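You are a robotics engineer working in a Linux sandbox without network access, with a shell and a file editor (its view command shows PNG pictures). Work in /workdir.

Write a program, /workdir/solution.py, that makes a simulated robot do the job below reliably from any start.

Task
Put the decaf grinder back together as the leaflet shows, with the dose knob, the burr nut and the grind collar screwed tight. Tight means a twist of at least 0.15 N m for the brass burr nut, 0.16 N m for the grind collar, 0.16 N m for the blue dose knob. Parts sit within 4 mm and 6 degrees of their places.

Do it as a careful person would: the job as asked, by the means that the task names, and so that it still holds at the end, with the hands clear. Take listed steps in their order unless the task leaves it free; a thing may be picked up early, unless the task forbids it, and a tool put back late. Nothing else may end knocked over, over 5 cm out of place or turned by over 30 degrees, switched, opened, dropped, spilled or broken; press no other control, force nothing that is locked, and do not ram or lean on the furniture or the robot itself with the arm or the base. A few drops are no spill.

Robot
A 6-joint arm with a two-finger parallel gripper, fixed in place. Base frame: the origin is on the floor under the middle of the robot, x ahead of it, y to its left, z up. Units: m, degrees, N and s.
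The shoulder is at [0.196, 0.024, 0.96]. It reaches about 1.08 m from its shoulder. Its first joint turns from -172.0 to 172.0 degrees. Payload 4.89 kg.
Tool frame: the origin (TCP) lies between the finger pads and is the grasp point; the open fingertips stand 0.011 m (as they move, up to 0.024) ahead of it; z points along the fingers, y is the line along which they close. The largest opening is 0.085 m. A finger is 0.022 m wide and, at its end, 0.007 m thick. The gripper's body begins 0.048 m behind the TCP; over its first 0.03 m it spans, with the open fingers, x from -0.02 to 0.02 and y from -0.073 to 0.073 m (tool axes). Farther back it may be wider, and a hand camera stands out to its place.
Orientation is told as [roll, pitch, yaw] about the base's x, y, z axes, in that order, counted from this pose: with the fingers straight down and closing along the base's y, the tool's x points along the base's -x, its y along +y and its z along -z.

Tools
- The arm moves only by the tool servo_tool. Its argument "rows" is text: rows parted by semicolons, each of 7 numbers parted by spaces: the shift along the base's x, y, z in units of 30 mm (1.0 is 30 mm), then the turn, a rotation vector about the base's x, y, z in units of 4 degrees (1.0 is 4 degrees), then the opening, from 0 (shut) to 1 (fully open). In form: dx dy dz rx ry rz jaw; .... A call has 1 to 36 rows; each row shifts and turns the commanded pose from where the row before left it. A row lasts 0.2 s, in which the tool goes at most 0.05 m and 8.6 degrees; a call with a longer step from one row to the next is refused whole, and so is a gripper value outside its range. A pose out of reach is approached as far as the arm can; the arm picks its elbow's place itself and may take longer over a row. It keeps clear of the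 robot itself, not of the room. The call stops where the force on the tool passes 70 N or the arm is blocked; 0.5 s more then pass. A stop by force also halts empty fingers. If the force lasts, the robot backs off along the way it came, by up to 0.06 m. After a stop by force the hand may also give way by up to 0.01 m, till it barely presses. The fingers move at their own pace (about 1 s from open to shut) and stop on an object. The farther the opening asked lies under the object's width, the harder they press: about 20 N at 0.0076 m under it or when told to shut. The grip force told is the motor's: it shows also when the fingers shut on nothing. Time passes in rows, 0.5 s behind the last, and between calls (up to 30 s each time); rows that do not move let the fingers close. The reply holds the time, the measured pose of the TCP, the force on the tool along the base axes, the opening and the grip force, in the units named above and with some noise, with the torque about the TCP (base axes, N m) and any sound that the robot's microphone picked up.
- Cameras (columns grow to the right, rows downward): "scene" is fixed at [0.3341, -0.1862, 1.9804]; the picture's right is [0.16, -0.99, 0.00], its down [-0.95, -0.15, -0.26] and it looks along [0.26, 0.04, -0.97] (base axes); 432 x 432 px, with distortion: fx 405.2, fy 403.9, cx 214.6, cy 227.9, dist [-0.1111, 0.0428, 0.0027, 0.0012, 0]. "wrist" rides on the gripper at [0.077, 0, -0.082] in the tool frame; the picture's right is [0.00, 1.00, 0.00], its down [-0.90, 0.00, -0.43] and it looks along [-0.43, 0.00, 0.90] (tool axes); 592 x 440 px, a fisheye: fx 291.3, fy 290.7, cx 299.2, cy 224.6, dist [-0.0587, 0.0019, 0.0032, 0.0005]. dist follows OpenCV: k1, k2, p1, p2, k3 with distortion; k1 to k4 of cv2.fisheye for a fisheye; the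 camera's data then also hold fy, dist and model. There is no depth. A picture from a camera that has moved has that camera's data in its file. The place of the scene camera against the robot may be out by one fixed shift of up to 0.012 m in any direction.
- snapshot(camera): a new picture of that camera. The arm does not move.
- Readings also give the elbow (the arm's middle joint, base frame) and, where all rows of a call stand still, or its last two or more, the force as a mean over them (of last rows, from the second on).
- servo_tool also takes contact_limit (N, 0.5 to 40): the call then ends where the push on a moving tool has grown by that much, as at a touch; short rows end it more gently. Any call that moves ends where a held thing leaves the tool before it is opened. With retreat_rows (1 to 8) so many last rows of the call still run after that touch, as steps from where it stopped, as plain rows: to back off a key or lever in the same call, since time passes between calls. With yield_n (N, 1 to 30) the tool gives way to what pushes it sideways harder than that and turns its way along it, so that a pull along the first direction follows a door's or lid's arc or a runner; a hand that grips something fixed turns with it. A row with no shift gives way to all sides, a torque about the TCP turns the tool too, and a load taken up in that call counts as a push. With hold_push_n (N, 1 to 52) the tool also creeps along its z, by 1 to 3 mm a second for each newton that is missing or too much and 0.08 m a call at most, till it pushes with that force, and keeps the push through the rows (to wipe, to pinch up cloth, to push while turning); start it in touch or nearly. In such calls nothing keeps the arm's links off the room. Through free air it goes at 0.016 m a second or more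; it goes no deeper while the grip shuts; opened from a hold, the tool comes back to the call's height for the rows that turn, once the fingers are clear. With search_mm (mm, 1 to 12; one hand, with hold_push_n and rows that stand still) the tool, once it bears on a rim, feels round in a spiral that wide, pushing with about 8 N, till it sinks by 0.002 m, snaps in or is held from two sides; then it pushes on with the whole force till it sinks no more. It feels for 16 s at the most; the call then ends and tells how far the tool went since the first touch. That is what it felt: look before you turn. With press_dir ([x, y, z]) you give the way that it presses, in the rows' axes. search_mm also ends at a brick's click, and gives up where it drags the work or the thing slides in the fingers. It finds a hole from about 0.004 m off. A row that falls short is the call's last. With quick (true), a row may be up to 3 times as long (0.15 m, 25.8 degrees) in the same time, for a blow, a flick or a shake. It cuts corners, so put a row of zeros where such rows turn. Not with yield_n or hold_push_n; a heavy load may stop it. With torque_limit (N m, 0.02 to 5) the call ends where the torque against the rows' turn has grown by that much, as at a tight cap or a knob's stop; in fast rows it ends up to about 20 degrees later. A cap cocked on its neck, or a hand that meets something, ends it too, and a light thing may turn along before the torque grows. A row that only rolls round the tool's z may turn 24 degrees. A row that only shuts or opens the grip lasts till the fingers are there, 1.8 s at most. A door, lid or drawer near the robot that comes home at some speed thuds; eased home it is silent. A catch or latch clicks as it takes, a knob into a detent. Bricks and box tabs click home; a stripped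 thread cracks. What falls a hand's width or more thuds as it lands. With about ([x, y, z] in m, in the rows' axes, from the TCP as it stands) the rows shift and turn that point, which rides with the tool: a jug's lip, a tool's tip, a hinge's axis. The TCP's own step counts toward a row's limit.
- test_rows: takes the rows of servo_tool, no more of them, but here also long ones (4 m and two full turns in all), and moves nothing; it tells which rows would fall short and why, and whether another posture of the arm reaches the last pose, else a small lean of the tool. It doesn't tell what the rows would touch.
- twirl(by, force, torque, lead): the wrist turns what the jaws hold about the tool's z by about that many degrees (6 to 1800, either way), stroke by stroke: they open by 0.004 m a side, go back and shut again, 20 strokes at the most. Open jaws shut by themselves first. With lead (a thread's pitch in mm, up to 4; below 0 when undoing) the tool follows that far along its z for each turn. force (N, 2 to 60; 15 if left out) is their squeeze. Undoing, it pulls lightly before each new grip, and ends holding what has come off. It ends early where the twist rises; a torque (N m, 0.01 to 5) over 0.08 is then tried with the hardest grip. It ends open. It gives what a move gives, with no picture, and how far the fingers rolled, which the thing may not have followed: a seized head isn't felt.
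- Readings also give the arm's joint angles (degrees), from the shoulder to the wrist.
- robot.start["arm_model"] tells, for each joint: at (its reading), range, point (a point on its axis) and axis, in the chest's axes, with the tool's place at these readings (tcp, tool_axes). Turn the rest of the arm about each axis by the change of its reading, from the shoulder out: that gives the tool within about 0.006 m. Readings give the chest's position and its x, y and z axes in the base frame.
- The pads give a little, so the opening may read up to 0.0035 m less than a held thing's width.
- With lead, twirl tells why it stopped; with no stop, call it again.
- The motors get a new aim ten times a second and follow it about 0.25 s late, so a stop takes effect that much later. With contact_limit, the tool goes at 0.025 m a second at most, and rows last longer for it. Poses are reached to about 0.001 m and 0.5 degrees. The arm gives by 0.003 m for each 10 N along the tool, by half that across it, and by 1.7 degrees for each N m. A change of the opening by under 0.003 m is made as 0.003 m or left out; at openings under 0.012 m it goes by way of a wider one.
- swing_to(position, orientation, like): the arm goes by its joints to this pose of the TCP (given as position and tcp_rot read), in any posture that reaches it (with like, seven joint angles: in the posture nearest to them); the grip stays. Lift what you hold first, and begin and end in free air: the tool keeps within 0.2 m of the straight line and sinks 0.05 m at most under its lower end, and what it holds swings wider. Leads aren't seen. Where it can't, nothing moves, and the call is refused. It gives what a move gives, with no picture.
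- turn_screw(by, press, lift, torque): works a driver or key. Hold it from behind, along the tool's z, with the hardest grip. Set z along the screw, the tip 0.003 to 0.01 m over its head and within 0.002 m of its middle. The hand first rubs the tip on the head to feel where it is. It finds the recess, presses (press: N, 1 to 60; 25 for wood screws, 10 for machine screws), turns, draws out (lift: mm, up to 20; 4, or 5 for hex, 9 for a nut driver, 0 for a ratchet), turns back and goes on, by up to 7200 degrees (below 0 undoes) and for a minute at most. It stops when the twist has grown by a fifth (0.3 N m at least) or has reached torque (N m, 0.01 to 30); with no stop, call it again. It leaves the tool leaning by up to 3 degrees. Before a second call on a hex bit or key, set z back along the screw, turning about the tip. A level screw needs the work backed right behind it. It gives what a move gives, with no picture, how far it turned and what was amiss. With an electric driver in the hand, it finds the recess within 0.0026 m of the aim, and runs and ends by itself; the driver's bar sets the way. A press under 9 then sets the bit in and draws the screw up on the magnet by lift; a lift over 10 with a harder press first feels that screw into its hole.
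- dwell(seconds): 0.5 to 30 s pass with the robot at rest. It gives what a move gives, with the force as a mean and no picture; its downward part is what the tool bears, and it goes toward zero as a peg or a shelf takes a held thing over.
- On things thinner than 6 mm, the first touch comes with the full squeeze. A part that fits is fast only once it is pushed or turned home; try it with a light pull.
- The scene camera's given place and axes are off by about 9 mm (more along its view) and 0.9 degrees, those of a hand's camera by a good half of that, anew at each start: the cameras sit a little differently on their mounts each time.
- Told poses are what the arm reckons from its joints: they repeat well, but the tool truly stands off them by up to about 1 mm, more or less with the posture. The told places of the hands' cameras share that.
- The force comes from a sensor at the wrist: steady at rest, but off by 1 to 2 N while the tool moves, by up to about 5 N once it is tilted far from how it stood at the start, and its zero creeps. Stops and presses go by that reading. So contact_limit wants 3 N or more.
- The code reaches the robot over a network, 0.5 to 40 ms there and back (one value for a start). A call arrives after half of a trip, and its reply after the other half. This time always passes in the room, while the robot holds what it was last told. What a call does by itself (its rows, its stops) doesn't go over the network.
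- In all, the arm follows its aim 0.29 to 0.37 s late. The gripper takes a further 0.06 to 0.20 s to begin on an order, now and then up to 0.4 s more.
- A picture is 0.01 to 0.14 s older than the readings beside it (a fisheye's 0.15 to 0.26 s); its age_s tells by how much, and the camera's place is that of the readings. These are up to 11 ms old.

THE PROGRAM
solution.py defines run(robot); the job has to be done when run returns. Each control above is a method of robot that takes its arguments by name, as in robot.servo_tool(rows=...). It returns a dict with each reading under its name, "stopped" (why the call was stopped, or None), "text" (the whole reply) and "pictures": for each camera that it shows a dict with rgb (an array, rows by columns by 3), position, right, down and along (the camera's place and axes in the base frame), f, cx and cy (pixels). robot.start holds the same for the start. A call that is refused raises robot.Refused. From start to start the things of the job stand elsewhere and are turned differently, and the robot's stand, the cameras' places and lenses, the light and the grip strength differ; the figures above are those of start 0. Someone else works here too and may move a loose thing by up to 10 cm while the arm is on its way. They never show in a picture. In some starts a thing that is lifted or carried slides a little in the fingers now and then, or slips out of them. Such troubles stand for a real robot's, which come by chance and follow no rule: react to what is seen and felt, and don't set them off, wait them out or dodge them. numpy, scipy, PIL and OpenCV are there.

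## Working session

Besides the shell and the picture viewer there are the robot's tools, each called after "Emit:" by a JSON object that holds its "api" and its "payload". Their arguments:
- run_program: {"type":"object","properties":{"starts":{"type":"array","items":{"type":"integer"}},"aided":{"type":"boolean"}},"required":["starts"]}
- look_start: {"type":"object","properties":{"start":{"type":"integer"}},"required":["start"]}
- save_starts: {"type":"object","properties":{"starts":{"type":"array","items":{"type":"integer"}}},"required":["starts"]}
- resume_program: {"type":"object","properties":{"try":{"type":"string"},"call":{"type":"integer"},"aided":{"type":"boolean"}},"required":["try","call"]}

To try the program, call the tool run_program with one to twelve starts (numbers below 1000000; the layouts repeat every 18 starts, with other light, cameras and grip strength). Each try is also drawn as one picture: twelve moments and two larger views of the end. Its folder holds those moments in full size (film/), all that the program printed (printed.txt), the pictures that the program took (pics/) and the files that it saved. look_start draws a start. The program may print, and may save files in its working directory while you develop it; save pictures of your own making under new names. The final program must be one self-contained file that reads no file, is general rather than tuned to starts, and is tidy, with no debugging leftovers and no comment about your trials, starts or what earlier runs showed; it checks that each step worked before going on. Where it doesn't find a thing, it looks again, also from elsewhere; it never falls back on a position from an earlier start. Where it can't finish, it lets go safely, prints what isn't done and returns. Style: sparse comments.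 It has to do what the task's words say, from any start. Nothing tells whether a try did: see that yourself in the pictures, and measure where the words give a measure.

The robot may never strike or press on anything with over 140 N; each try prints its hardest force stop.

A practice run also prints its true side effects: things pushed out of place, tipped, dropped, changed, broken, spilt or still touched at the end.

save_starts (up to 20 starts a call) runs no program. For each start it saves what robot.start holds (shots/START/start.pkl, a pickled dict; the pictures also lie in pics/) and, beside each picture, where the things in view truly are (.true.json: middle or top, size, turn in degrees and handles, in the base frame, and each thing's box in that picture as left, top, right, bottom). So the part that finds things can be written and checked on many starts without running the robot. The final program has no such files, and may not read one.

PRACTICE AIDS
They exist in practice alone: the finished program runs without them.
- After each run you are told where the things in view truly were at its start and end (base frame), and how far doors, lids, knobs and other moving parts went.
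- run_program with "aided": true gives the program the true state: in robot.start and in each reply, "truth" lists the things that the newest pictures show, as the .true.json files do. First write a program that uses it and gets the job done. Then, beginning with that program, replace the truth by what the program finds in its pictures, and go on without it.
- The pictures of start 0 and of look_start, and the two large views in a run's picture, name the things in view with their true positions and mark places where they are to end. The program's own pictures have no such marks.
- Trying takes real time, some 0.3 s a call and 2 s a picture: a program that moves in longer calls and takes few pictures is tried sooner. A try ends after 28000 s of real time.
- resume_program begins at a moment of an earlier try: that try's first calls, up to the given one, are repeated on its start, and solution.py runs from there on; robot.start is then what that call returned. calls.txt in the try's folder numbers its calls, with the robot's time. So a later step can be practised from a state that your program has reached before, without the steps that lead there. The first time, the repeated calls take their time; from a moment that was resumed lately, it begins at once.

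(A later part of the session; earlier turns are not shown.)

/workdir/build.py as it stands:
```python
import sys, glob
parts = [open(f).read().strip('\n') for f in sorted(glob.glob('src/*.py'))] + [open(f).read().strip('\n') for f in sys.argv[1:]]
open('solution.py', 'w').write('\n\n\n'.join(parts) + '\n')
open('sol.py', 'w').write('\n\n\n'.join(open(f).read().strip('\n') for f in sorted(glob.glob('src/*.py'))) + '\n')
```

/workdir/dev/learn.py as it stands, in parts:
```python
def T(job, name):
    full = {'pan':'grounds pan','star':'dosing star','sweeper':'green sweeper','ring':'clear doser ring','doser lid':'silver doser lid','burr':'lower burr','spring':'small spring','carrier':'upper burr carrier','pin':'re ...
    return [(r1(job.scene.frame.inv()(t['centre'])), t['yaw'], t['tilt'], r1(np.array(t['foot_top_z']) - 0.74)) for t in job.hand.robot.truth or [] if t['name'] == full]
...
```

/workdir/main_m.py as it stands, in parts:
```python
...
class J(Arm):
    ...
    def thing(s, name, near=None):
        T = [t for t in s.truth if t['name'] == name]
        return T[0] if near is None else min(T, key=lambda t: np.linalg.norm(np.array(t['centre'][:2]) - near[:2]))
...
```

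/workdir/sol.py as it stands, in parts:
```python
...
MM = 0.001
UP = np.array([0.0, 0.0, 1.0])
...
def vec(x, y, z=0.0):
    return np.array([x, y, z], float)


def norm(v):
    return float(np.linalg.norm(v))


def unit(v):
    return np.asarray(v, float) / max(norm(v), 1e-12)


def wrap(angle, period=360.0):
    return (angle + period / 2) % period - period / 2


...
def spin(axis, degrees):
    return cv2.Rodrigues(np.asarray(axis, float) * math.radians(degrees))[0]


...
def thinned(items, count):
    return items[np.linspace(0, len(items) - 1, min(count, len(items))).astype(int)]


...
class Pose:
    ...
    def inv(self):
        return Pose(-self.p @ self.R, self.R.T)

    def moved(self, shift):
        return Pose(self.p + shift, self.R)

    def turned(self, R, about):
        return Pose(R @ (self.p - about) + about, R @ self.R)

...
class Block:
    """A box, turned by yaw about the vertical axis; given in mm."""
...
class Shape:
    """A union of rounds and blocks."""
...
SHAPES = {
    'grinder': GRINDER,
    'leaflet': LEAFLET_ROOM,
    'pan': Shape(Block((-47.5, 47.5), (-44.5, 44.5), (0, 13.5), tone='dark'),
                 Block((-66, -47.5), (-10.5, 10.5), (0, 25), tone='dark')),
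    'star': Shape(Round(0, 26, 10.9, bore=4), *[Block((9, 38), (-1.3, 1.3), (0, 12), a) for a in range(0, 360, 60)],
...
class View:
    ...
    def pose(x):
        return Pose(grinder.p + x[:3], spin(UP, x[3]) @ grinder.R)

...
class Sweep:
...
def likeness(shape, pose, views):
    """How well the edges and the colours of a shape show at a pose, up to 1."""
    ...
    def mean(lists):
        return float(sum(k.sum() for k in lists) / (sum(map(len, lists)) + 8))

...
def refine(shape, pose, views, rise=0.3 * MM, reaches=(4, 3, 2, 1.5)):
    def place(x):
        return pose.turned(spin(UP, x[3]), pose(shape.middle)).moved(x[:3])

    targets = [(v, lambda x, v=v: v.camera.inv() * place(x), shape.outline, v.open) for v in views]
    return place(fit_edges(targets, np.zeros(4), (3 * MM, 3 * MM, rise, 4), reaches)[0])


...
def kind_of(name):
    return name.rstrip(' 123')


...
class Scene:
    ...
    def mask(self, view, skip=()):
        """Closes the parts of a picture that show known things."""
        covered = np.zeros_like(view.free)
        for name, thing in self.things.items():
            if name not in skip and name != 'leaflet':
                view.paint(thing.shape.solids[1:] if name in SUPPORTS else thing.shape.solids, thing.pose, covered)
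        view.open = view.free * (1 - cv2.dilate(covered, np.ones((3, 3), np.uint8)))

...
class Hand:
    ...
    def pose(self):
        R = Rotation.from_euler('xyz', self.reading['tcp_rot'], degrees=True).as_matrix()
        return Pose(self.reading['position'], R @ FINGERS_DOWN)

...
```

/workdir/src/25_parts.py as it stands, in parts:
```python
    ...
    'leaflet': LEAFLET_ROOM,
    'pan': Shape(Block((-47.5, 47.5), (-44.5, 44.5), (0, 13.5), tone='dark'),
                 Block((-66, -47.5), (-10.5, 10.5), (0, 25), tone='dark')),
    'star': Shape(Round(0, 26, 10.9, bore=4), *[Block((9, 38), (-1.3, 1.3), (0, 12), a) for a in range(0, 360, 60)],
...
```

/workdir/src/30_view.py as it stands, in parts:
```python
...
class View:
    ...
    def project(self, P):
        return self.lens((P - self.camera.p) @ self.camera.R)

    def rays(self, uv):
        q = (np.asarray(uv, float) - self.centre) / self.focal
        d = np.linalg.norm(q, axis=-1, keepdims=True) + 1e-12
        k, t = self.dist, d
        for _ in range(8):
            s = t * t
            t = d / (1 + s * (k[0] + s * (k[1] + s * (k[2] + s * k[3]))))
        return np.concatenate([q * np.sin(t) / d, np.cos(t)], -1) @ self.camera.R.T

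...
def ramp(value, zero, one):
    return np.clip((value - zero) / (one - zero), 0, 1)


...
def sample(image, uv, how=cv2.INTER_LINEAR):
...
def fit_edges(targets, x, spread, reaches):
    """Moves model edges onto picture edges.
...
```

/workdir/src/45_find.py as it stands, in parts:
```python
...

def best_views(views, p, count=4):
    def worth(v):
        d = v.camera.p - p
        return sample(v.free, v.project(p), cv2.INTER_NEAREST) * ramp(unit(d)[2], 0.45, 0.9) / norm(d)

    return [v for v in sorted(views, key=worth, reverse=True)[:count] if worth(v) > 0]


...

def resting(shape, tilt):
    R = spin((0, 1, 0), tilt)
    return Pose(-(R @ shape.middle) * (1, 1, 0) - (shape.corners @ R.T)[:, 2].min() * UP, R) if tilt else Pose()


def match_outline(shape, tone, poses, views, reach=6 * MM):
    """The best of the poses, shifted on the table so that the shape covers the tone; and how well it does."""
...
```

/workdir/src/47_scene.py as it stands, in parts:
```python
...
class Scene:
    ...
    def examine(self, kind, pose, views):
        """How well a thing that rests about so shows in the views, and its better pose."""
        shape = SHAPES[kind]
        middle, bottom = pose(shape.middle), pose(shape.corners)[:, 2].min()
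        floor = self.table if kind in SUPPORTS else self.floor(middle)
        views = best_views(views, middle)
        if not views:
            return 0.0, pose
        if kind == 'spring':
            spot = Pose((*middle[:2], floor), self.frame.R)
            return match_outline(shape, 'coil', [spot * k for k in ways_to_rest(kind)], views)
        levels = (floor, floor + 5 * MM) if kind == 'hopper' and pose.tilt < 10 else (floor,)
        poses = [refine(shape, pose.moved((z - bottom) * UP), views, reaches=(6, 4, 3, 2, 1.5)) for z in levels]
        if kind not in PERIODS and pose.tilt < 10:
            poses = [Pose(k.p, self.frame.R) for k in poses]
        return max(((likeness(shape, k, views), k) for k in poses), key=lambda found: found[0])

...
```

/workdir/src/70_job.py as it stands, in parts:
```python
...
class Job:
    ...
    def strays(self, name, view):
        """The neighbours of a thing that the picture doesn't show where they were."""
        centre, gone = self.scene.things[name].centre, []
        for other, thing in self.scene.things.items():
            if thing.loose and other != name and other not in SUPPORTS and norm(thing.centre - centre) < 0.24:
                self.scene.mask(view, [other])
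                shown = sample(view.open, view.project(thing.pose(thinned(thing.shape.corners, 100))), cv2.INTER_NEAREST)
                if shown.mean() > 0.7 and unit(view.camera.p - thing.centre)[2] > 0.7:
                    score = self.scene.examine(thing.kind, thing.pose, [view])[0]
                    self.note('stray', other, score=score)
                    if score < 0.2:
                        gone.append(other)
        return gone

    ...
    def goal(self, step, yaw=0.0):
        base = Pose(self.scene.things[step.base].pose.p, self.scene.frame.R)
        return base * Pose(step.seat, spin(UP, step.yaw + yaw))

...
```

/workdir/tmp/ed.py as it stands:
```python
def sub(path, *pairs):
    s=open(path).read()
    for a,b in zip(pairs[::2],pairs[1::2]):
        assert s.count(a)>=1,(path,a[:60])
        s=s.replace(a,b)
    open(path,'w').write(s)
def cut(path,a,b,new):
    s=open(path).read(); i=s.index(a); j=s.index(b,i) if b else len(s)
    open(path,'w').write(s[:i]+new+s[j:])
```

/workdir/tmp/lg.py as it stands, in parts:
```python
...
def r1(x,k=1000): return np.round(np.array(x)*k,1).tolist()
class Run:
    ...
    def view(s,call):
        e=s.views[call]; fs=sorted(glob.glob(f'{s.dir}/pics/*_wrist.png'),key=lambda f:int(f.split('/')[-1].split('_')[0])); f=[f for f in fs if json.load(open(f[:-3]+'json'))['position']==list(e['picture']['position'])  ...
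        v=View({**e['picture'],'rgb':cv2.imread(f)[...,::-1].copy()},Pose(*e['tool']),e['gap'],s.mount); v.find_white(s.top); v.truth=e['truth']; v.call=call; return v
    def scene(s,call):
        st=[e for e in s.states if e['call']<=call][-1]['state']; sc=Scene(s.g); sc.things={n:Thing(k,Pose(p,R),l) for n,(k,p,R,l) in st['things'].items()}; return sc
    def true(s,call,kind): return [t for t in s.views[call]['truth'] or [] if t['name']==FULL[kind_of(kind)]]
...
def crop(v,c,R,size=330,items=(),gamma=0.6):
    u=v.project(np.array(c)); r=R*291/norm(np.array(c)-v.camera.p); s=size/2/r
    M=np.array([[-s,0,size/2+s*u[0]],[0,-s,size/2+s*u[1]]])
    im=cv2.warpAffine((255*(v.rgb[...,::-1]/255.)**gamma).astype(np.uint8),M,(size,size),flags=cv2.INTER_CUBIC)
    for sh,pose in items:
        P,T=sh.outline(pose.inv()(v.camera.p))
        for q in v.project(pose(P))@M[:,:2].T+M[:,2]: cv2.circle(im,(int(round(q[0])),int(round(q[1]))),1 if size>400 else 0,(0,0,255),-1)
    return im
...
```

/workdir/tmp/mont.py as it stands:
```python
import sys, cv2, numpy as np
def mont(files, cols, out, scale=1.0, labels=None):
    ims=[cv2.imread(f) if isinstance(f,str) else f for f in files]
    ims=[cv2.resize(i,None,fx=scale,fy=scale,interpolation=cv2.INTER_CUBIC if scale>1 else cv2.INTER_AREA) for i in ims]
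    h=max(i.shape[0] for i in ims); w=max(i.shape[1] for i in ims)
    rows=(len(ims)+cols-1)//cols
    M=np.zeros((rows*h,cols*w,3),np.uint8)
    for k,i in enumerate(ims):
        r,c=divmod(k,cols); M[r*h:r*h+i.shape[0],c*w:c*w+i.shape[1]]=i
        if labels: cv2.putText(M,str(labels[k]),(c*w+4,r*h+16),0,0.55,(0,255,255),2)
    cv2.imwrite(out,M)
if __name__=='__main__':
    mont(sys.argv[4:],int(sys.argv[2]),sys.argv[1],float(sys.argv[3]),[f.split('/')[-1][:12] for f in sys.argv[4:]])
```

View /workdir/tmp/a.png

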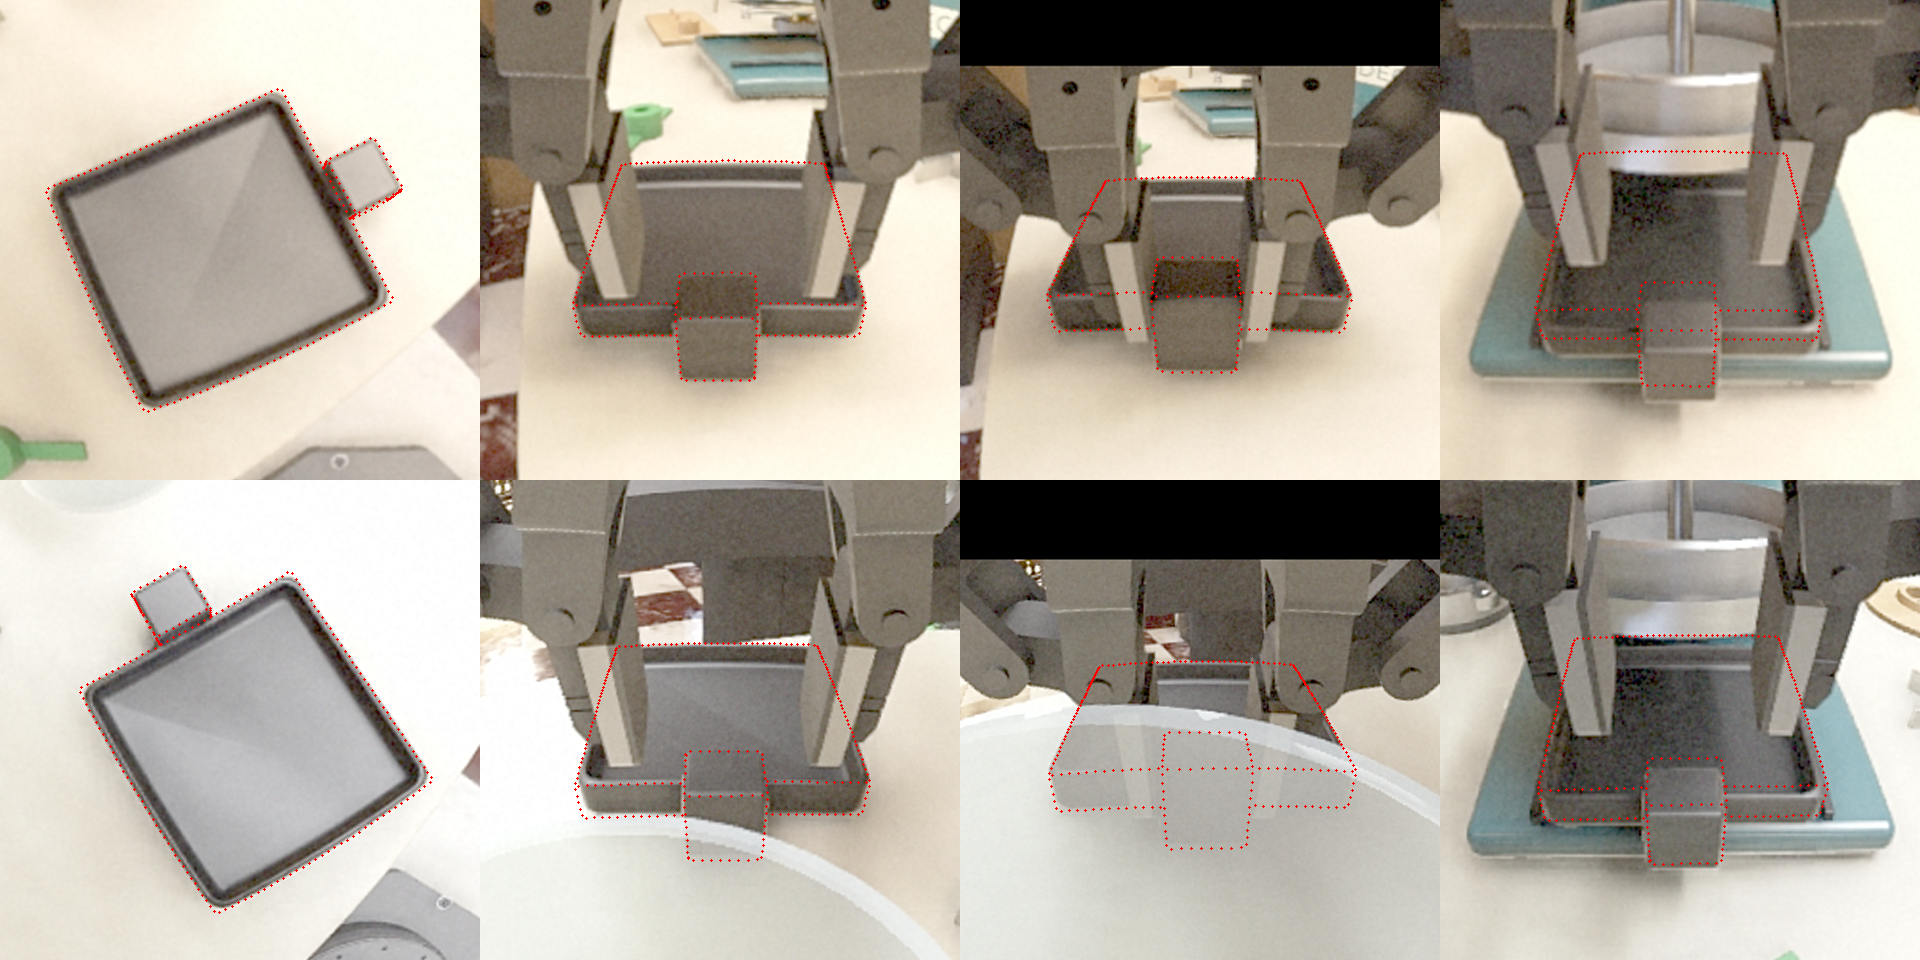

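```bash
cd /workdir && cat > tmp/k3.py <<'E'
exec(open('tmp/lg.py').read().split("if __name__")[0])
D=collections.defaultdict(list)
for name in sys.argv[1:]:
    R=Run(name); last={}
    for e in R.notes:
        w,n=e['words'][:2]
        if w not in('sight','gripped') or e['call'] not in R.views: continue
        if e['values'].get('score',1)<0.3: continue
        p=Pose(*e['values']['pose']); S=SHAPES[kind_of(n)]; T=R.true(e['call'],n)
        if not T: continue
        t=min(T,key=lambda t:norm(np.array(t['centre'])-p.p)); d=np.array(t['centre'])-p(S.middle)
        tool=Pose(*R.views[e['call']]['tool']); far=tool.p[2]>0.74+0.145 and w=='sight' and n not in last; last[n]=1
        D[kind_of(n),'far' if far else w].append(d@tool.R*1000)
for k in sorted(D): print(k,len(D[k]),np.round(np.mean(D[k],0),1),np.round(np.std(D[k],0),1))
E
python3 tmp/k3.py 009_start7 009_start15 009_start9 009_start2
```

```text
('burr', 'far') 4 [-0.3  0.6 -0.9] [0.3 0.4 0.5]
('burr', 'gripped') 4 [-0.3  0.4 -0.6] [0.3 0.1 0.4]
('burr', 'sight') 4 [-0.3  0.6 -0.8] [0.3 0.4 0.5]
('carrier', 'far') 1 [  7.5 -14.5  -1. ] [0. 0. 0.]
('carrier', 'gripped') 1 [  8.9 -14.5  -0.9] [0. 0. 0.]
('carrier', 'sight') 1 [  8.5 -14.6  -1. ] [0. 0. 0.]
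('collar', 'far') 1 [-0.7 -0.6 -1.1] [0. 0. 0.]
('collar', 'gripped') 1 [-0.8 -0.1 -1. ] [0. 0. 0.]
('collar', 'sight') 1 [-1.  -0.2 -1.4] [0. 0. 0.]
('doser lid', 'far') 4 [-0.1  0.5 -1.3] [0.3 0.2 0.5]
('doser lid', 'gripped') 4 [ 0.2  0.4 -1.4] [1.  0.2 0.5]
('doser lid', 'sight') 4 [ 0.3  0.4 -1.6] [0.9 0.2 0.4]
('guard', 'far') 1 [-0.8  0.9 -1.3] [0. 0. 0.]
('guard', 'gripped') 1 [-0.8  0.2 -2.1] [0. 0. 0.]
('guard', 'sight') 1 [-0.7  0.7 -1.2] [0. 0. 0.]
('hopper', 'far') 1 [-1.7 -0.3 -6. ] [0. 0. 0.]
('hopper', 'gripped') 1 [-1.7 -0.2 -1.1] [0. 0. 0.]
('hopper', 'sight') 1 [-1.1  0.2 -1.3] [0. 0. 0.]
('knob', 'far') 4 [-0.7  0.2 -1.4] [0.4 0.2 0.5]
('knob', 'gripped') 4 [-0.3  0.4 -1.6] [0.2 0.2 0.5]
('knob', 'sight') 4 [-0.4  0.1 -1.5] [0.2 0.3 0.5]
('nut', 'far') 3 [-0.6  0.1 -1.5] [0.5 0.3 0.6]
('nut', 'gripped') 3 [ 0.   0.2 -1.3] [0.3 0.4 0.6]
('nut', 'sight') 3 [-0.3 -0.2 -1.3] [0.2 0.4 0.6]
('pan', 'far') 4 [-0.5  0.1 -1.4] [0.7 0.2 0.5]
('pan', 'gripped') 4 [ 2.8 -0.1 -2.2] [0.6 0.2 0.6]
('pan', 'sight') 8 [ 1.5 -0.2 -1.7] [0.8 0.4 0.5]
('pin', 'far') 1 [-1.7  0.7 -2. ] [0. 0. 0.]
('pin', 'gripped') 1 [ 0.1  1.  -1.9] [0. 0. 0.]
('pin', 'sight') 1 [-0.5  0.5 -2. ] [0. 0. 0.]
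('ring', 'far') 4 [-0.3  0.3 -0.9] [0.6 0.2 0.5]
('ring', 'gripped') 4 [-0.4  0.5 -0.7] [0.3 0.4 0.5]
('ring', 'sight') 4 [-0.7  0.5 -0.8] [0.6 0.2 0.6]
('spring', 'far') 5 [-0.7 -0.4 -1.3] [0.5 0.3 0.9]
('spring', 'gripped') 5 [-0.6  0.2 -0.7] [0.4 0.2 0.6]
('spring', 'sight') 7 [-0.6  0.1 -0.5] [0.4 0.3 0.6]
('star', 'far') 4 [-0.1  0.4 -0.8] [0.5 0.4 0.5]
('star', 'gripped') 4 [-0.6  0.6 -0.6] [0.4 0.3 0.5]
('star', 'sight') 4 [-0.6  0.3 -0.6] [0.3 0.4 0.5]
('sweeper', 'far') 4 [ 0.1 -0.1 -1.1] [0.5 0.4 0.5]
('sweeper', 'gripped') 4 [ 0.2  0.1 -1. ] [0.5 0.1 0.4]
('sweeper', 'sight') 5 [-0.2 -0.1 -1.1] [0.1 0.2 0.4]
```

```bash
cd /workdir && cat > tmp/k4.py <<'E'
exec(open('tmp/lg.py').read().split("if __name__")[0])
import sol
cases=[]
for name in ('009_start7','009_start15','009_start9','009_start2'):
    R=Run(name); ns=[e for e in R.notes if e['words'][1]=='pan' and e['words'][0] in('sight','gripped')][-3:]
    for k,e in enumerate(ns):
        v=R.view(e['call']); sc=R.scene(e['call']); sc.mask(v,['pan']); t=R.true(e['call'],'pan')[0]
        cases.append((k,v,Pose(*e['values']['old']),np.array(t['centre']),t['yaw']+90))
def test(S,label):
    out=collections.defaultdict(list)
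    for k,v,p,c,yaw in cases:
        q=refine(S,p,[v],reaches=(6,4,3,2,1.5)); out[k].append(np.r_[((c-q(vec(-9,0,13)*MM))@q.R*1000)[:2],wrap(yaw-q.yaw),likeness(S,q,[v])])
    print(label,[ (np.round(np.mean(out[k],0),2).tolist()) for k in range(3)])
def pan(z0=0,z1=13.5,hz=25,x=47.5,y=44.5,h=-66,hz0=None):
    return Shape(Block((-x,x),(-y,y),(z0,z1),tone='dark'),Block((h,-x),(-10.5,10.5),(z0 if hz0 is None else hz0,hz),tone='dark'))
test(pan(),'now')
for z0 in (1,2,3):
    for z1 in (13.5,14.5,15.5):
        test(pan(z0,z1,26),(z0,z1))
test(pan(2,14,26,48,45),'a');test(pan(2,15,26,47.5,44.3),'b')
E
python3 tmp/k4.py
```

```text
now [[-0.12, -0.11, -0.15, 0.83], [-3.01, -0.27, -0.3, 0.74], [-3.5, -0.06, -0.08, 0.74]]
(1, 13.5) [[-0.19, -0.11, -0.15, 0.83], [-2.19, -0.01, 0.08, 0.73], [-2.62, -0.09, -0.15, 0.71]]
(1, 14.5) [[-0.25, -0.13, -0.17, 0.83], [-2.02, -0.19, -0.16, 0.72], [-2.42, -0.15, 0.4, 0.73]]
(1, 15.5) [[-0.21, -0.14, -0.21, 0.83], [-2.17, -0.21, -0.12, 0.61], [-1.73, -0.49, 0.11, 0.67]]
(2, 13.5) [[-0.19, -0.12, -0.15, 0.83], [-1.22, -0.12, -0.07, 0.72], [-1.77, -0.08, -0.13, 0.7]]
(2, 14.5) [[-0.24, -0.13, -0.18, 0.83], [-1.35, -0.2, -0.17, 0.72], [-1.9, -0.17, 0.37, 0.73]]
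(2, 15.5) [[-0.23, -0.14, -0.21, 0.83], [-1.3, -0.19, -0.08, 0.67], [-0.7, -0.15, 0.39, 0.67]]
(3, 13.5) [[-0.2, -0.11, -0.16, 0.83], [-0.65, -0.08, 0.04, 0.72], [-1.45, -0.06, -0.07, 0.69]]
(3, 14.5) [[-0.23, -0.13, -0.16, 0.83], [-0.49, -0.16, -0.04, 0.7], [-0.94, -0.22, 0.22, 0.69]]
(3, 15.5) [[-0.25, -0.15, -0.22, 0.83], [-0.5, -0.33, -0.13, 0.69], [-0.4, -0.27, 0.4, 0.67]]
a [[-0.63, -0.11, -0.16, 0.81], [-1.8, -0.32, -0.25, 0.7], [-2.08, -0.22, 0.24, 0.69]]
b [[-0.33, -0.15, -0.2, 0.83], [-1.4, -0.2, -0.13, 0.72], [-1.45, -0.12, 0.39, 0.74]]
```

```bash
cd /workdir && python3 - <<'E'
exec(open('tmp/ed.py').read())
sub('src/25_parts.py',"""    'pan': Shape(Block((-47.5, 47.5), (-44.5, 44.5), (0, 13.5), tone='dark'),
                 Block((-66, -47.5), (-10.5, 10.5), (0, 25), tone='dark')),""",
"""    'pan': Shape(Block((-47.5, 47.5), (-44.5, 44.5), (3, 14.5), tone='dark'), Block((-43, 43), (-40, 40), (0, 3)),
                 Block((-66, -47.5), (-10.5, 10.5), (3, 26), tone='dark')),""")
E
python3 build.py && sed -i '/^test(pan()/,$d' tmp/k4.py && echo "test(SHAPES['pan'],'new')" >> tmp/k4.py && python3 tmp/k4.py
cat > tmp/k5.py <<'E'
exec(open('tmp/lg.py').read().split("if __name__")[0])
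R=Run(sys.argv[1]); ims=[];labs=[]
for e in R.notes:
    if e['words'][0]==sys.argv[2]:
        n=e['words'][1]; S=SHAPES[kind_of(n)]; v=R.view(e['call'])
        p=v.tool*Pose(*e['values']['load']) if sys.argv[2]=='hover' else Pose(*e['values']['pose'])
        ims.append(crop(v,p(S.middle),max(S.radius*1.2,0.03),380,[(S,p)])); labs.append(n)
mont(ims,5,'tmp/a.png',1.0,labs)
E
python3 tmp/k5.py 009_start7 hover; cp tmp/a.png tmp/b.png; python3 tmp/k5.py 009_start7 done
```

```text
new [[-0.23, -0.13, -0.16, 0.83], [-0.49, -0.16, -0.04, 0.7], [-0.94, -0.22, 0.22, 0.69]]
```

View /workdir/tmp/b.png

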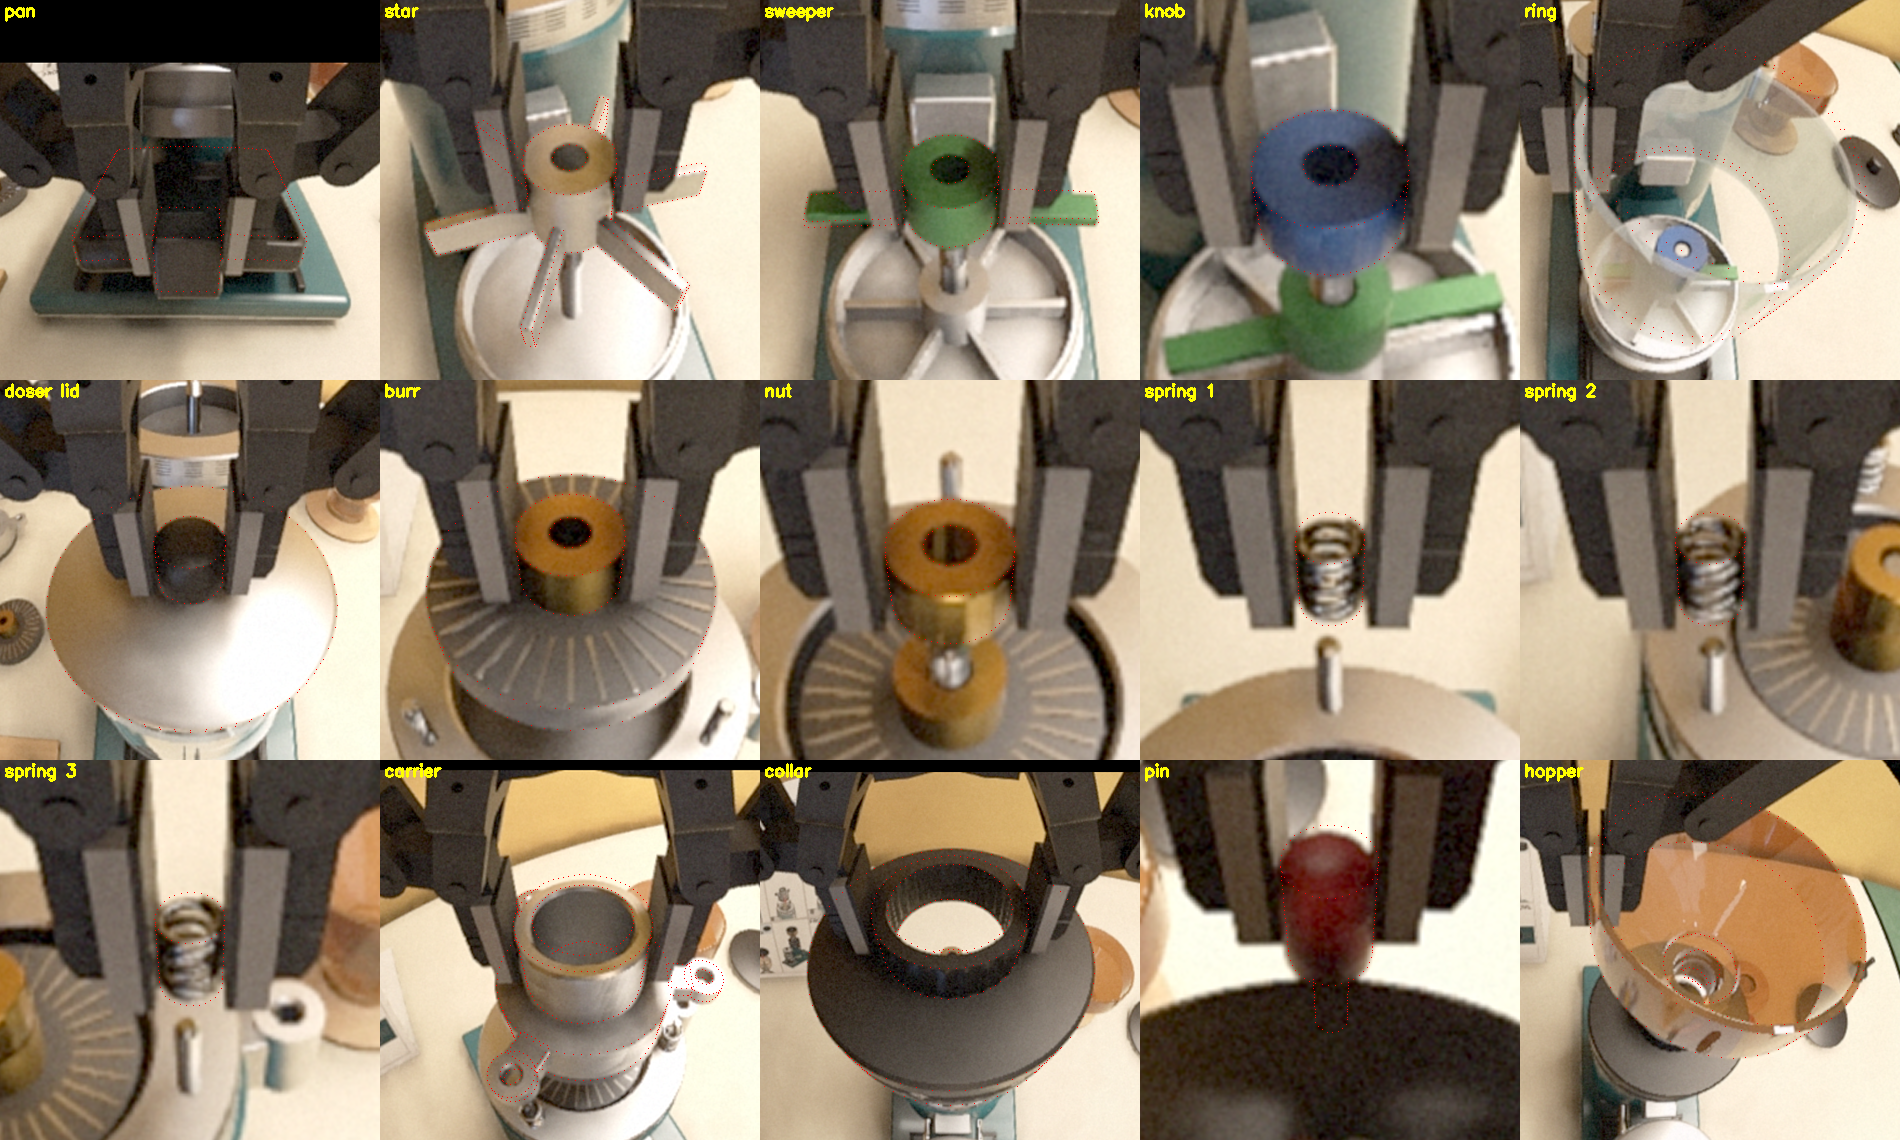

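View /workdir/tmp/a.png

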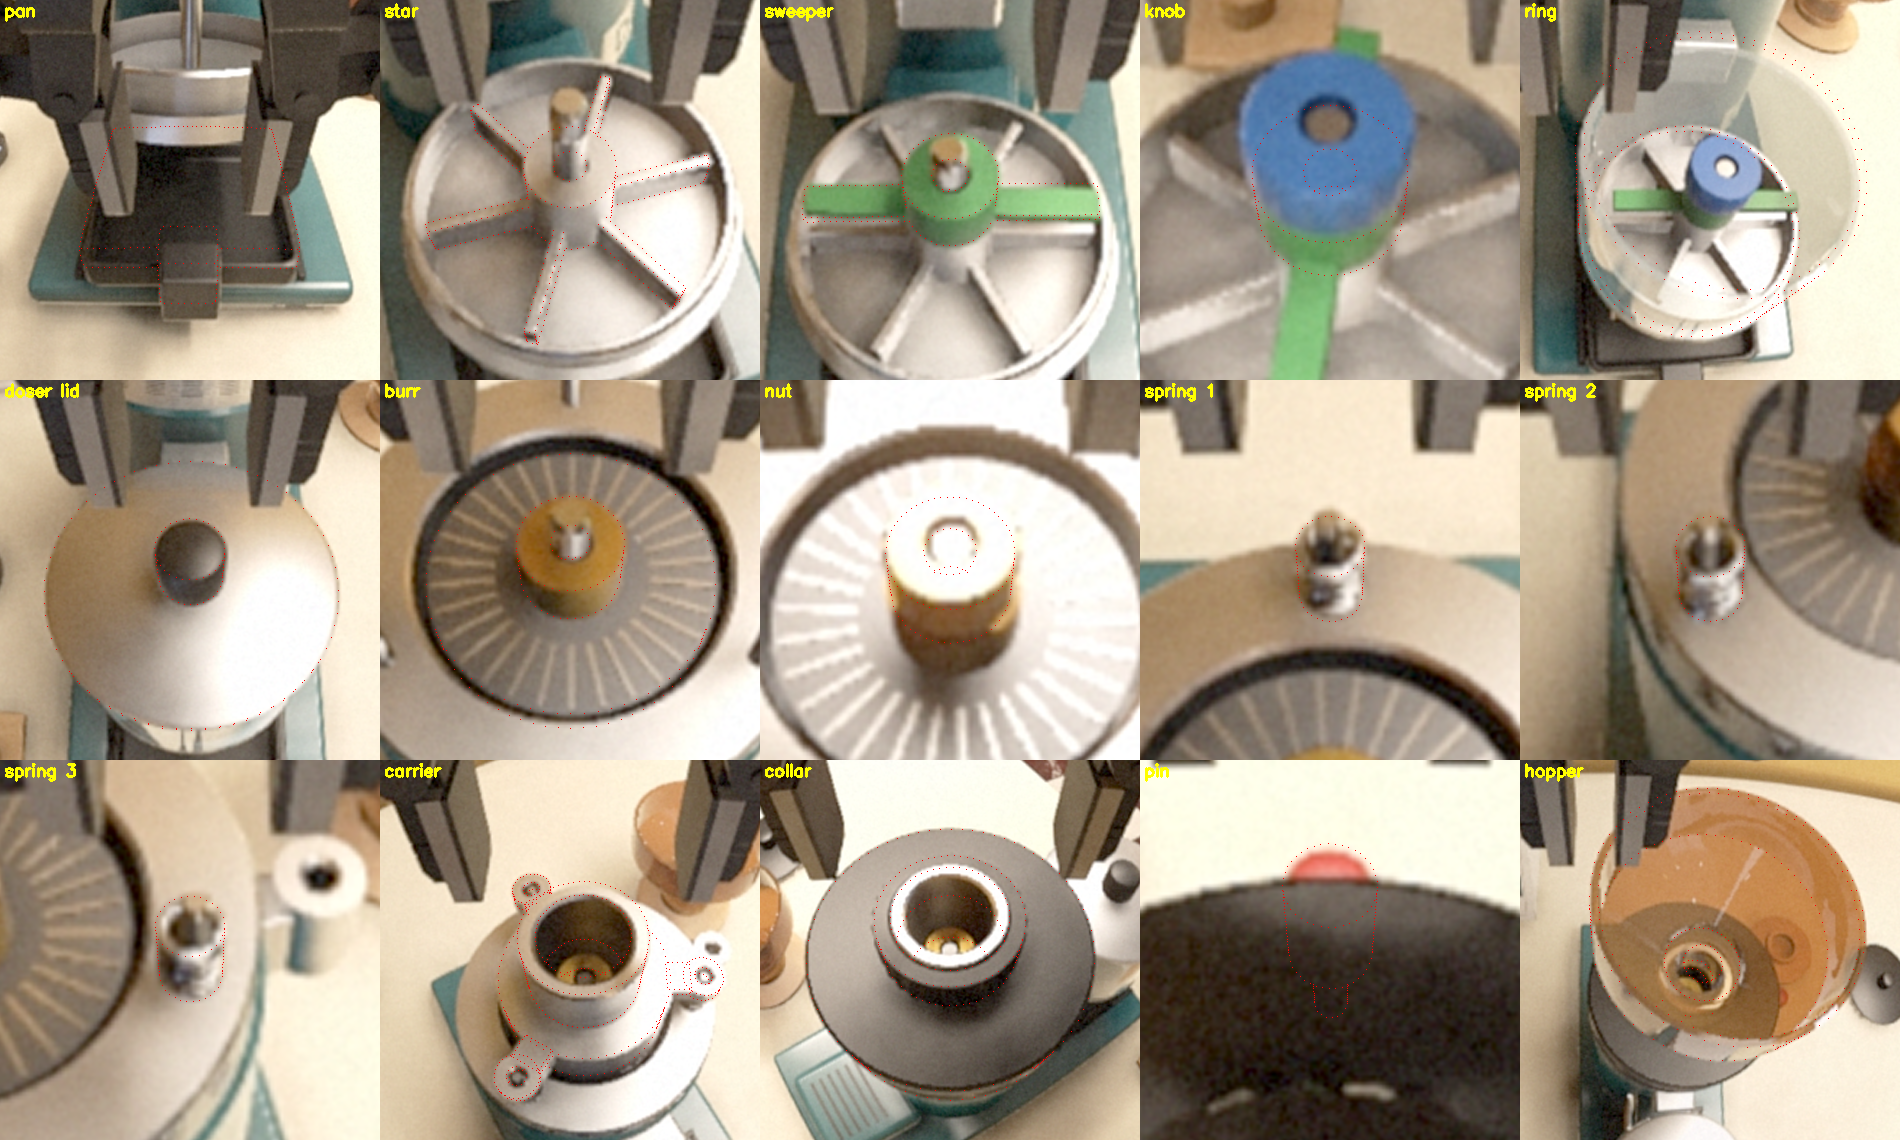

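```bash
cd /workdir && python3 - <<'E'
exec(open('tmp/ed.py').read())
sub('src/45_find.py',"""        d = v.camera.p - p
        return sample(v.free, v.project(p), cv2.INTER_NEAREST) * ramp(unit(d)[2], 0.45, 0.9) / norm(d)
""","""        d = v.camera.p - P.mean(0)
        return ramp(v.shows(P).mean(), 0.2, 0.9) * ramp(unit(d)[2], 0.45, 0.9) / norm(d)
""","def best_views(views, p, count=4):","def best_views(views, P, count=4):",
"def resting(shape, tilt):",'''def sag(shape, pose, view, pivot, axis):
    """The pose of a thing that may be higher or lower than thought, or tipped about an axis; and its likeness."""
    def place(x):
        return pose.turned(spin(axis, x[1]), pivot).moved(x[0] * UP)

    target = (view, lambda x: view.camera.inv() * place(x), shape.outline, view.open)
    spread = (4 * MM, 3 if shape.radius > 22 * MM else 0.01)
    fits = [fit_edges([target], (z * MM, 0), spread, (4, 3, 2, 1.5))[0] for z in (0, -4, -8, 4)]
    return max(((likeness(shape, place(x), [view]) - 8 * abs(x[0]), place(x)) for x in fits), key=lambda fit: fit[0])


def resting(shape, tilt):''')
sub('src/30_view.py',"    def rays(self, uv):",'''    def shows(self, P):
        return sample(self.open, self.project(P), cv2.INTER_NEAREST) > 0

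    def rays(self, uv):''')
sub('src/47_scene.py',"best_views(views, middle)","best_views(views, pose(thinned(shape.corners, 60)))")
sub('src/70_job.py',"""                shown = sample(view.open, view.project(thing.pose(thinned(thing.shape.corners, 100))), cv2.INTER_NEAREST)
""","""                shown = view.shows(thing.pose(thinned(thing.shape.corners, 100)))
""")
E
python3 build.py; cat > tmp/k6.py <<'E'
exec(open('tmp/lg.py').read().split("if __name__")[0])
import time
SEAT={'pan':18,'star':95,'sweeper':121,'knob':137,'ring':95,'doser lid':151,'burr':170,'nut':196,'spring':188,'carrier':184,'collar':178,'pin':150,'hopper':224}
for name in sys.argv[1:]:
    R=Run(name); goal={}
    for e in R.notes:
        w,n=e['words'][:2]
        if w not in('hover','done'): continue
        S=SHAPES[kind_of(n)]; v=R.view(e['call']); T=R.true(e['call'],n)
        if w=='hover':
            goal[n]=Pose(*e['values']['goal'])
            if kind_of(n)=='spring': continue
            p=v.tool*Pose(*e['values']['load']); t0=time.time()
            s,q=sag(S,p,v,v.tool(vec(0,0,0.015)),v.tool.R[:,1]); t=T[0]
            print(f'{name[4:]} {n:10} hover {s:.2f} dz {r1((q.p-p.p)[2])} tilt {q.tilt:.1f} | foot err {r1(q(S.corners)[:,2].min()-t["foot_top_z"][0])} tilt {t["tilt"]} {time.time()-t0:.1f}s',end=' || ')
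        else:
            g=goal[n]; g=Pose((*g.p[:2],R.g.p[2]+SEAT[kind_of(n)]*MM),g.R)
            if kind_of(n)=='spring':
                s,q=match_outline(S,'coil',[g],[v],reach=3*MM); s2,_=match_outline(S,'coil',[g],[R.view([k for k in R.notes if k['words']==('hover',n)][0]['call'])],reach=3*MM)
                print(f'{n} done {s:.2f}',r1(q.p-g.p),f'empty {s2:.2f}'); continue
            s,q=sag(S,g,v,g.p,v.tool.R[:,1]); q2=refine(S,g,[v])
            print(f'done {s:.2f} dz {r1((q.p-g.p)[2])} tilt {q.tilt:.1f} | xy {likeness(S,q2,[v]):.2f}',r1(q2.p-g.p)[:2],f'{wrap(q2.yaw-g.yaw):.1f}')
E
python3 tmp/k6.py 009_start7 009_start15 009_start9 009_start2
```

```text
start7 pan        hover 0.49 dz -5.6 tilt 2.3 | foot err -0.4 tilt 4 0.1s || done 0.62 dz -5.0 tilt 1.4 | xy 0.53 [-3.0, 1.7] 1.8
start7 star       hover 0.64 dz 0.1 tilt 0.2 | foot err -0.5 tilt 0 0.3s || done 0.46 dz 0.2 tilt 0.4 | xy 0.46 [-0.0, -0.1] -0.4
start7 sweeper    hover 0.57 dz -0.0 tilt 0.4 | foot err -1.6 tilt 0 0.1s || done 0.65 dz -0.3 tilt 0.3 | xy 0.68 [-0.0, -0.4] -1.4
start7 knob       hover 0.64 dz 0.2 tilt 0.2 | foot err -1.5 tilt 0 0.1s || done 0.76 dz 0.5 tilt 0.0 | xy 0.76 [0.1, 0.2] -0.0
start7 ring       hover 0.54 dz -6.0 tilt 0.3 | foot err -1.1 tilt 0 0.1s || done 0.58 dz -0.7 tilt 0.3 | xy 0.59 [-0.7, 1.0] -0.0
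start7 doser lid  hover 0.70 dz -0.1 tilt 0.2 | foot err -1.0 tilt 0 0.1s || done 0.72 dz 0.4 tilt 0.2 | xy 0.75 [0.1, -0.7] -0.0
start7 burr       hover 0.78 dz -0.1 tilt 0.3 | foot err -1.5 tilt 0 0.1s || done 0.81 dz 1.5 tilt 0.7 | xy 0.82 [0.3, 0.1] -0.1
start7 nut        hover 0.54 dz 0.0 tilt 0.2 | foot err -0.8 tilt 0 0.1s || done 0.38 dz -0.8 tilt 0.0 | xy 0.40 [0.2, 0.5] -0.0
spring 1 done 0.93 [0.3, 0.3, 0.0] empty 0.45
spring 2 done 0.84 [-0.1, -0.3, 0.0] empty 0.32
spring 3 done 0.81 [0.9, 1.8, 0.0] empty 0.22
start7 carrier    hover 0.40 dz -2.5 tilt 1.2 | foot err -1.4 tilt 0 0.5s || done 0.49 dz 2.8 tilt 1.1 | xy 0.44 [0.1, 0.2] 0.3
start7 collar     hover 0.77 dz -0.0 tilt 0.5 | foot err -1.3 tilt 0 0.1s || done 0.68 dz 0.5 tilt 0.8 | xy 0.69 [0.4, 0.0] -0.1
start7 pin        hover 0.26 dz -1.4 tilt 0.9 | foot err -2.6 tilt 0 0.1s || done -0.02 dz -0.6 tilt 0.9 | xy -0.02 [0.3, 1.0] -0.0
start7 hopper     hover 0.59 dz -0.4 tilt 0.6 | foot err -1.4 tilt 0 0.2s || done 0.36 dz 0.1 tilt 0.1 | xy 0.36 [-0.1, -0.0] 0.0
start15 pan        hover 0.57 dz -1.2 tilt 0.6 | foot err -2.3 tilt 0 0.2s || done 0.59 dz -2.8 tilt 0.0 | xy 0.63 [-1.8, -1.8] -2.5
start15 star       hover 0.64 dz -4.6 tilt 0.4 | foot err 0.3 tilt 0 0.2s || done 0.41 dz -1.2 tilt 0.5 | xy 0.44 [0.2, 0.9] 0.1
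start15 sweeper    hover 0.62 dz -0.2 tilt 0.7 | foot err -0.1 tilt 0 0.1s || done 0.69 dz 0.1 tilt 0.6 | xy 0.69 [-0.1, -0.0] 0.4
start15 knob       hover 0.67 dz 0.1 tilt 0.2 | foot err 0.4 tilt 0 0.1s || done 0.75 dz 0.4 tilt 0.0 | xy 0.76 [-0.2, 0.1] -0.0
start15 ring       hover 0.58 dz -4.5 tilt 0.2 | foot err -0.4 tilt 0 0.0s || done 0.68 dz 0.8 tilt 0.7 | xy 0.71 [-0.3, 1.0] -0.0
start15 doser lid  hover 0.67 dz -0.0 tilt 0.3 | foot err 0.1 tilt 0 0.1s || done 0.59 dz -1.6 tilt 0.1 | xy 0.69 [-0.8, 1.2] -0.0
start15 burr       hover 0.75 dz 0.1 tilt 0.1 | foot err 0.1 tilt 0 0.1s || done 0.82 dz 1.4 tilt 0.6 | xy 0.84 [0.3, 0.1] -0.1
start15 nut        hover 0.47 dz 0.0 tilt 0.2 | foot err -0.1 tilt 0 0.1s || done 0.47 dz 0.1 tilt 0.0 | xy 0.49 [0.2, 0.1] -0.0
spring 1 done 0.92 [0.9, -0.2, 0.0] empty 0.49
start9 pan        hover 0.68 dz -2.5 tilt 1.0 | foot err -4.3 tilt 0 0.1s || done 0.65 dz -2.9 tilt 0.7 | xy 0.67 [-2.6, 2.0] 1.5
start9 star       hover 0.64 dz 0.1 tilt 0.8 | foot err -0.7 tilt 1 0.2s || done 0.41 dz -0.4 tilt 0.5 | xy 0.42 [0.0, -0.3] -0.2
start9 sweeper    hover 0.67 dz 0.0 tilt 0.4 | foot err -0.4 tilt 0 0.1s || done 0.61 dz -0.0 tilt 3.0 | xy 0.65 [-0.1, 0.7] 1.6
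start9 knob       hover 0.58 dz 0.1 tilt 0.3 | foot err -0.5 tilt 0 0.1s || done 0.73 dz 1.0 tilt 0.0 | xy 0.75 [0.1, 0.6] -0.0
start9 ring       hover 0.58 dz 0.1 tilt 0.6 | foot err -0.9 tilt 0 0.1s || done 0.64 dz 0.1 tilt 0.1 | xy 0.65 [0.1, -0.2] -0.0
start9 doser lid  hover 0.67 dz -0.1 tilt 0.8 | foot err -0.8 tilt 0 0.2s || done 0.70 dz 0.0 tilt 1.0 | xy 0.73 [-0.4, -0.3] -0.1
start2 pan        hover 0.65 dz -0.9 tilt 0.9 | foot err -2.2 tilt 0 0.2s || done 0.66 dz -5.6 tilt 2.8 | xy 0.49 [-1.8, -1.7] -1.9
start2 star       hover 0.74 dz 0.1 tilt 0.6 | foot err -0.4 tilt 0 0.3s || done 0.47 dz -0.8 tilt 0.4 | xy 0.49 [-0.2, 0.4] 0.5
start2 sweeper    hover 0.58 dz 0.0 tilt 0.6 | foot err -1.4 tilt 0 0.1s || done 0.67 dz 0.6 tilt 0.5 | xy 0.68 [0.3, -0.1] 0.4
start2 knob       hover 0.65 dz 0.3 tilt 0.0 | foot err -1.2 tilt 0 0.1s || done 0.73 dz 1.1 tilt 0.0 | xy 0.74 [-0.0, 0.5] -0.0
start2 ring       hover 0.57 dz 0.1 tilt 0.2 | foot err -1.1 tilt 0 0.1s || done 0.63 dz 0.4 tilt 0.3 | xy 0.65 [0.2, 0.2] -0.1
start2 doser lid  hover 0.68 dz 0.2 tilt 0.2 | foot err -1.0 tilt 0 0.2s || done 0.69 dz -1.5 tilt 2.1 | xy 0.73 [-1.4, -0.1] -0.1
start2 burr       hover 0.74 dz -0.0 tilt 0.4 | foot err -0.4 tilt 0 0.1s || done 0.81 dz 2.2 tilt 1.1 | xy 0.82 [0.4, 0.1] -0.1
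start2 nut        hover 0.55 dz -0.1 tilt 0.1 | foot err -1.0 tilt 0 0.1s || done 0.56 dz 0.4 tilt 0.0 | xy 0.61 [0.5, 0.3] -0.0
```

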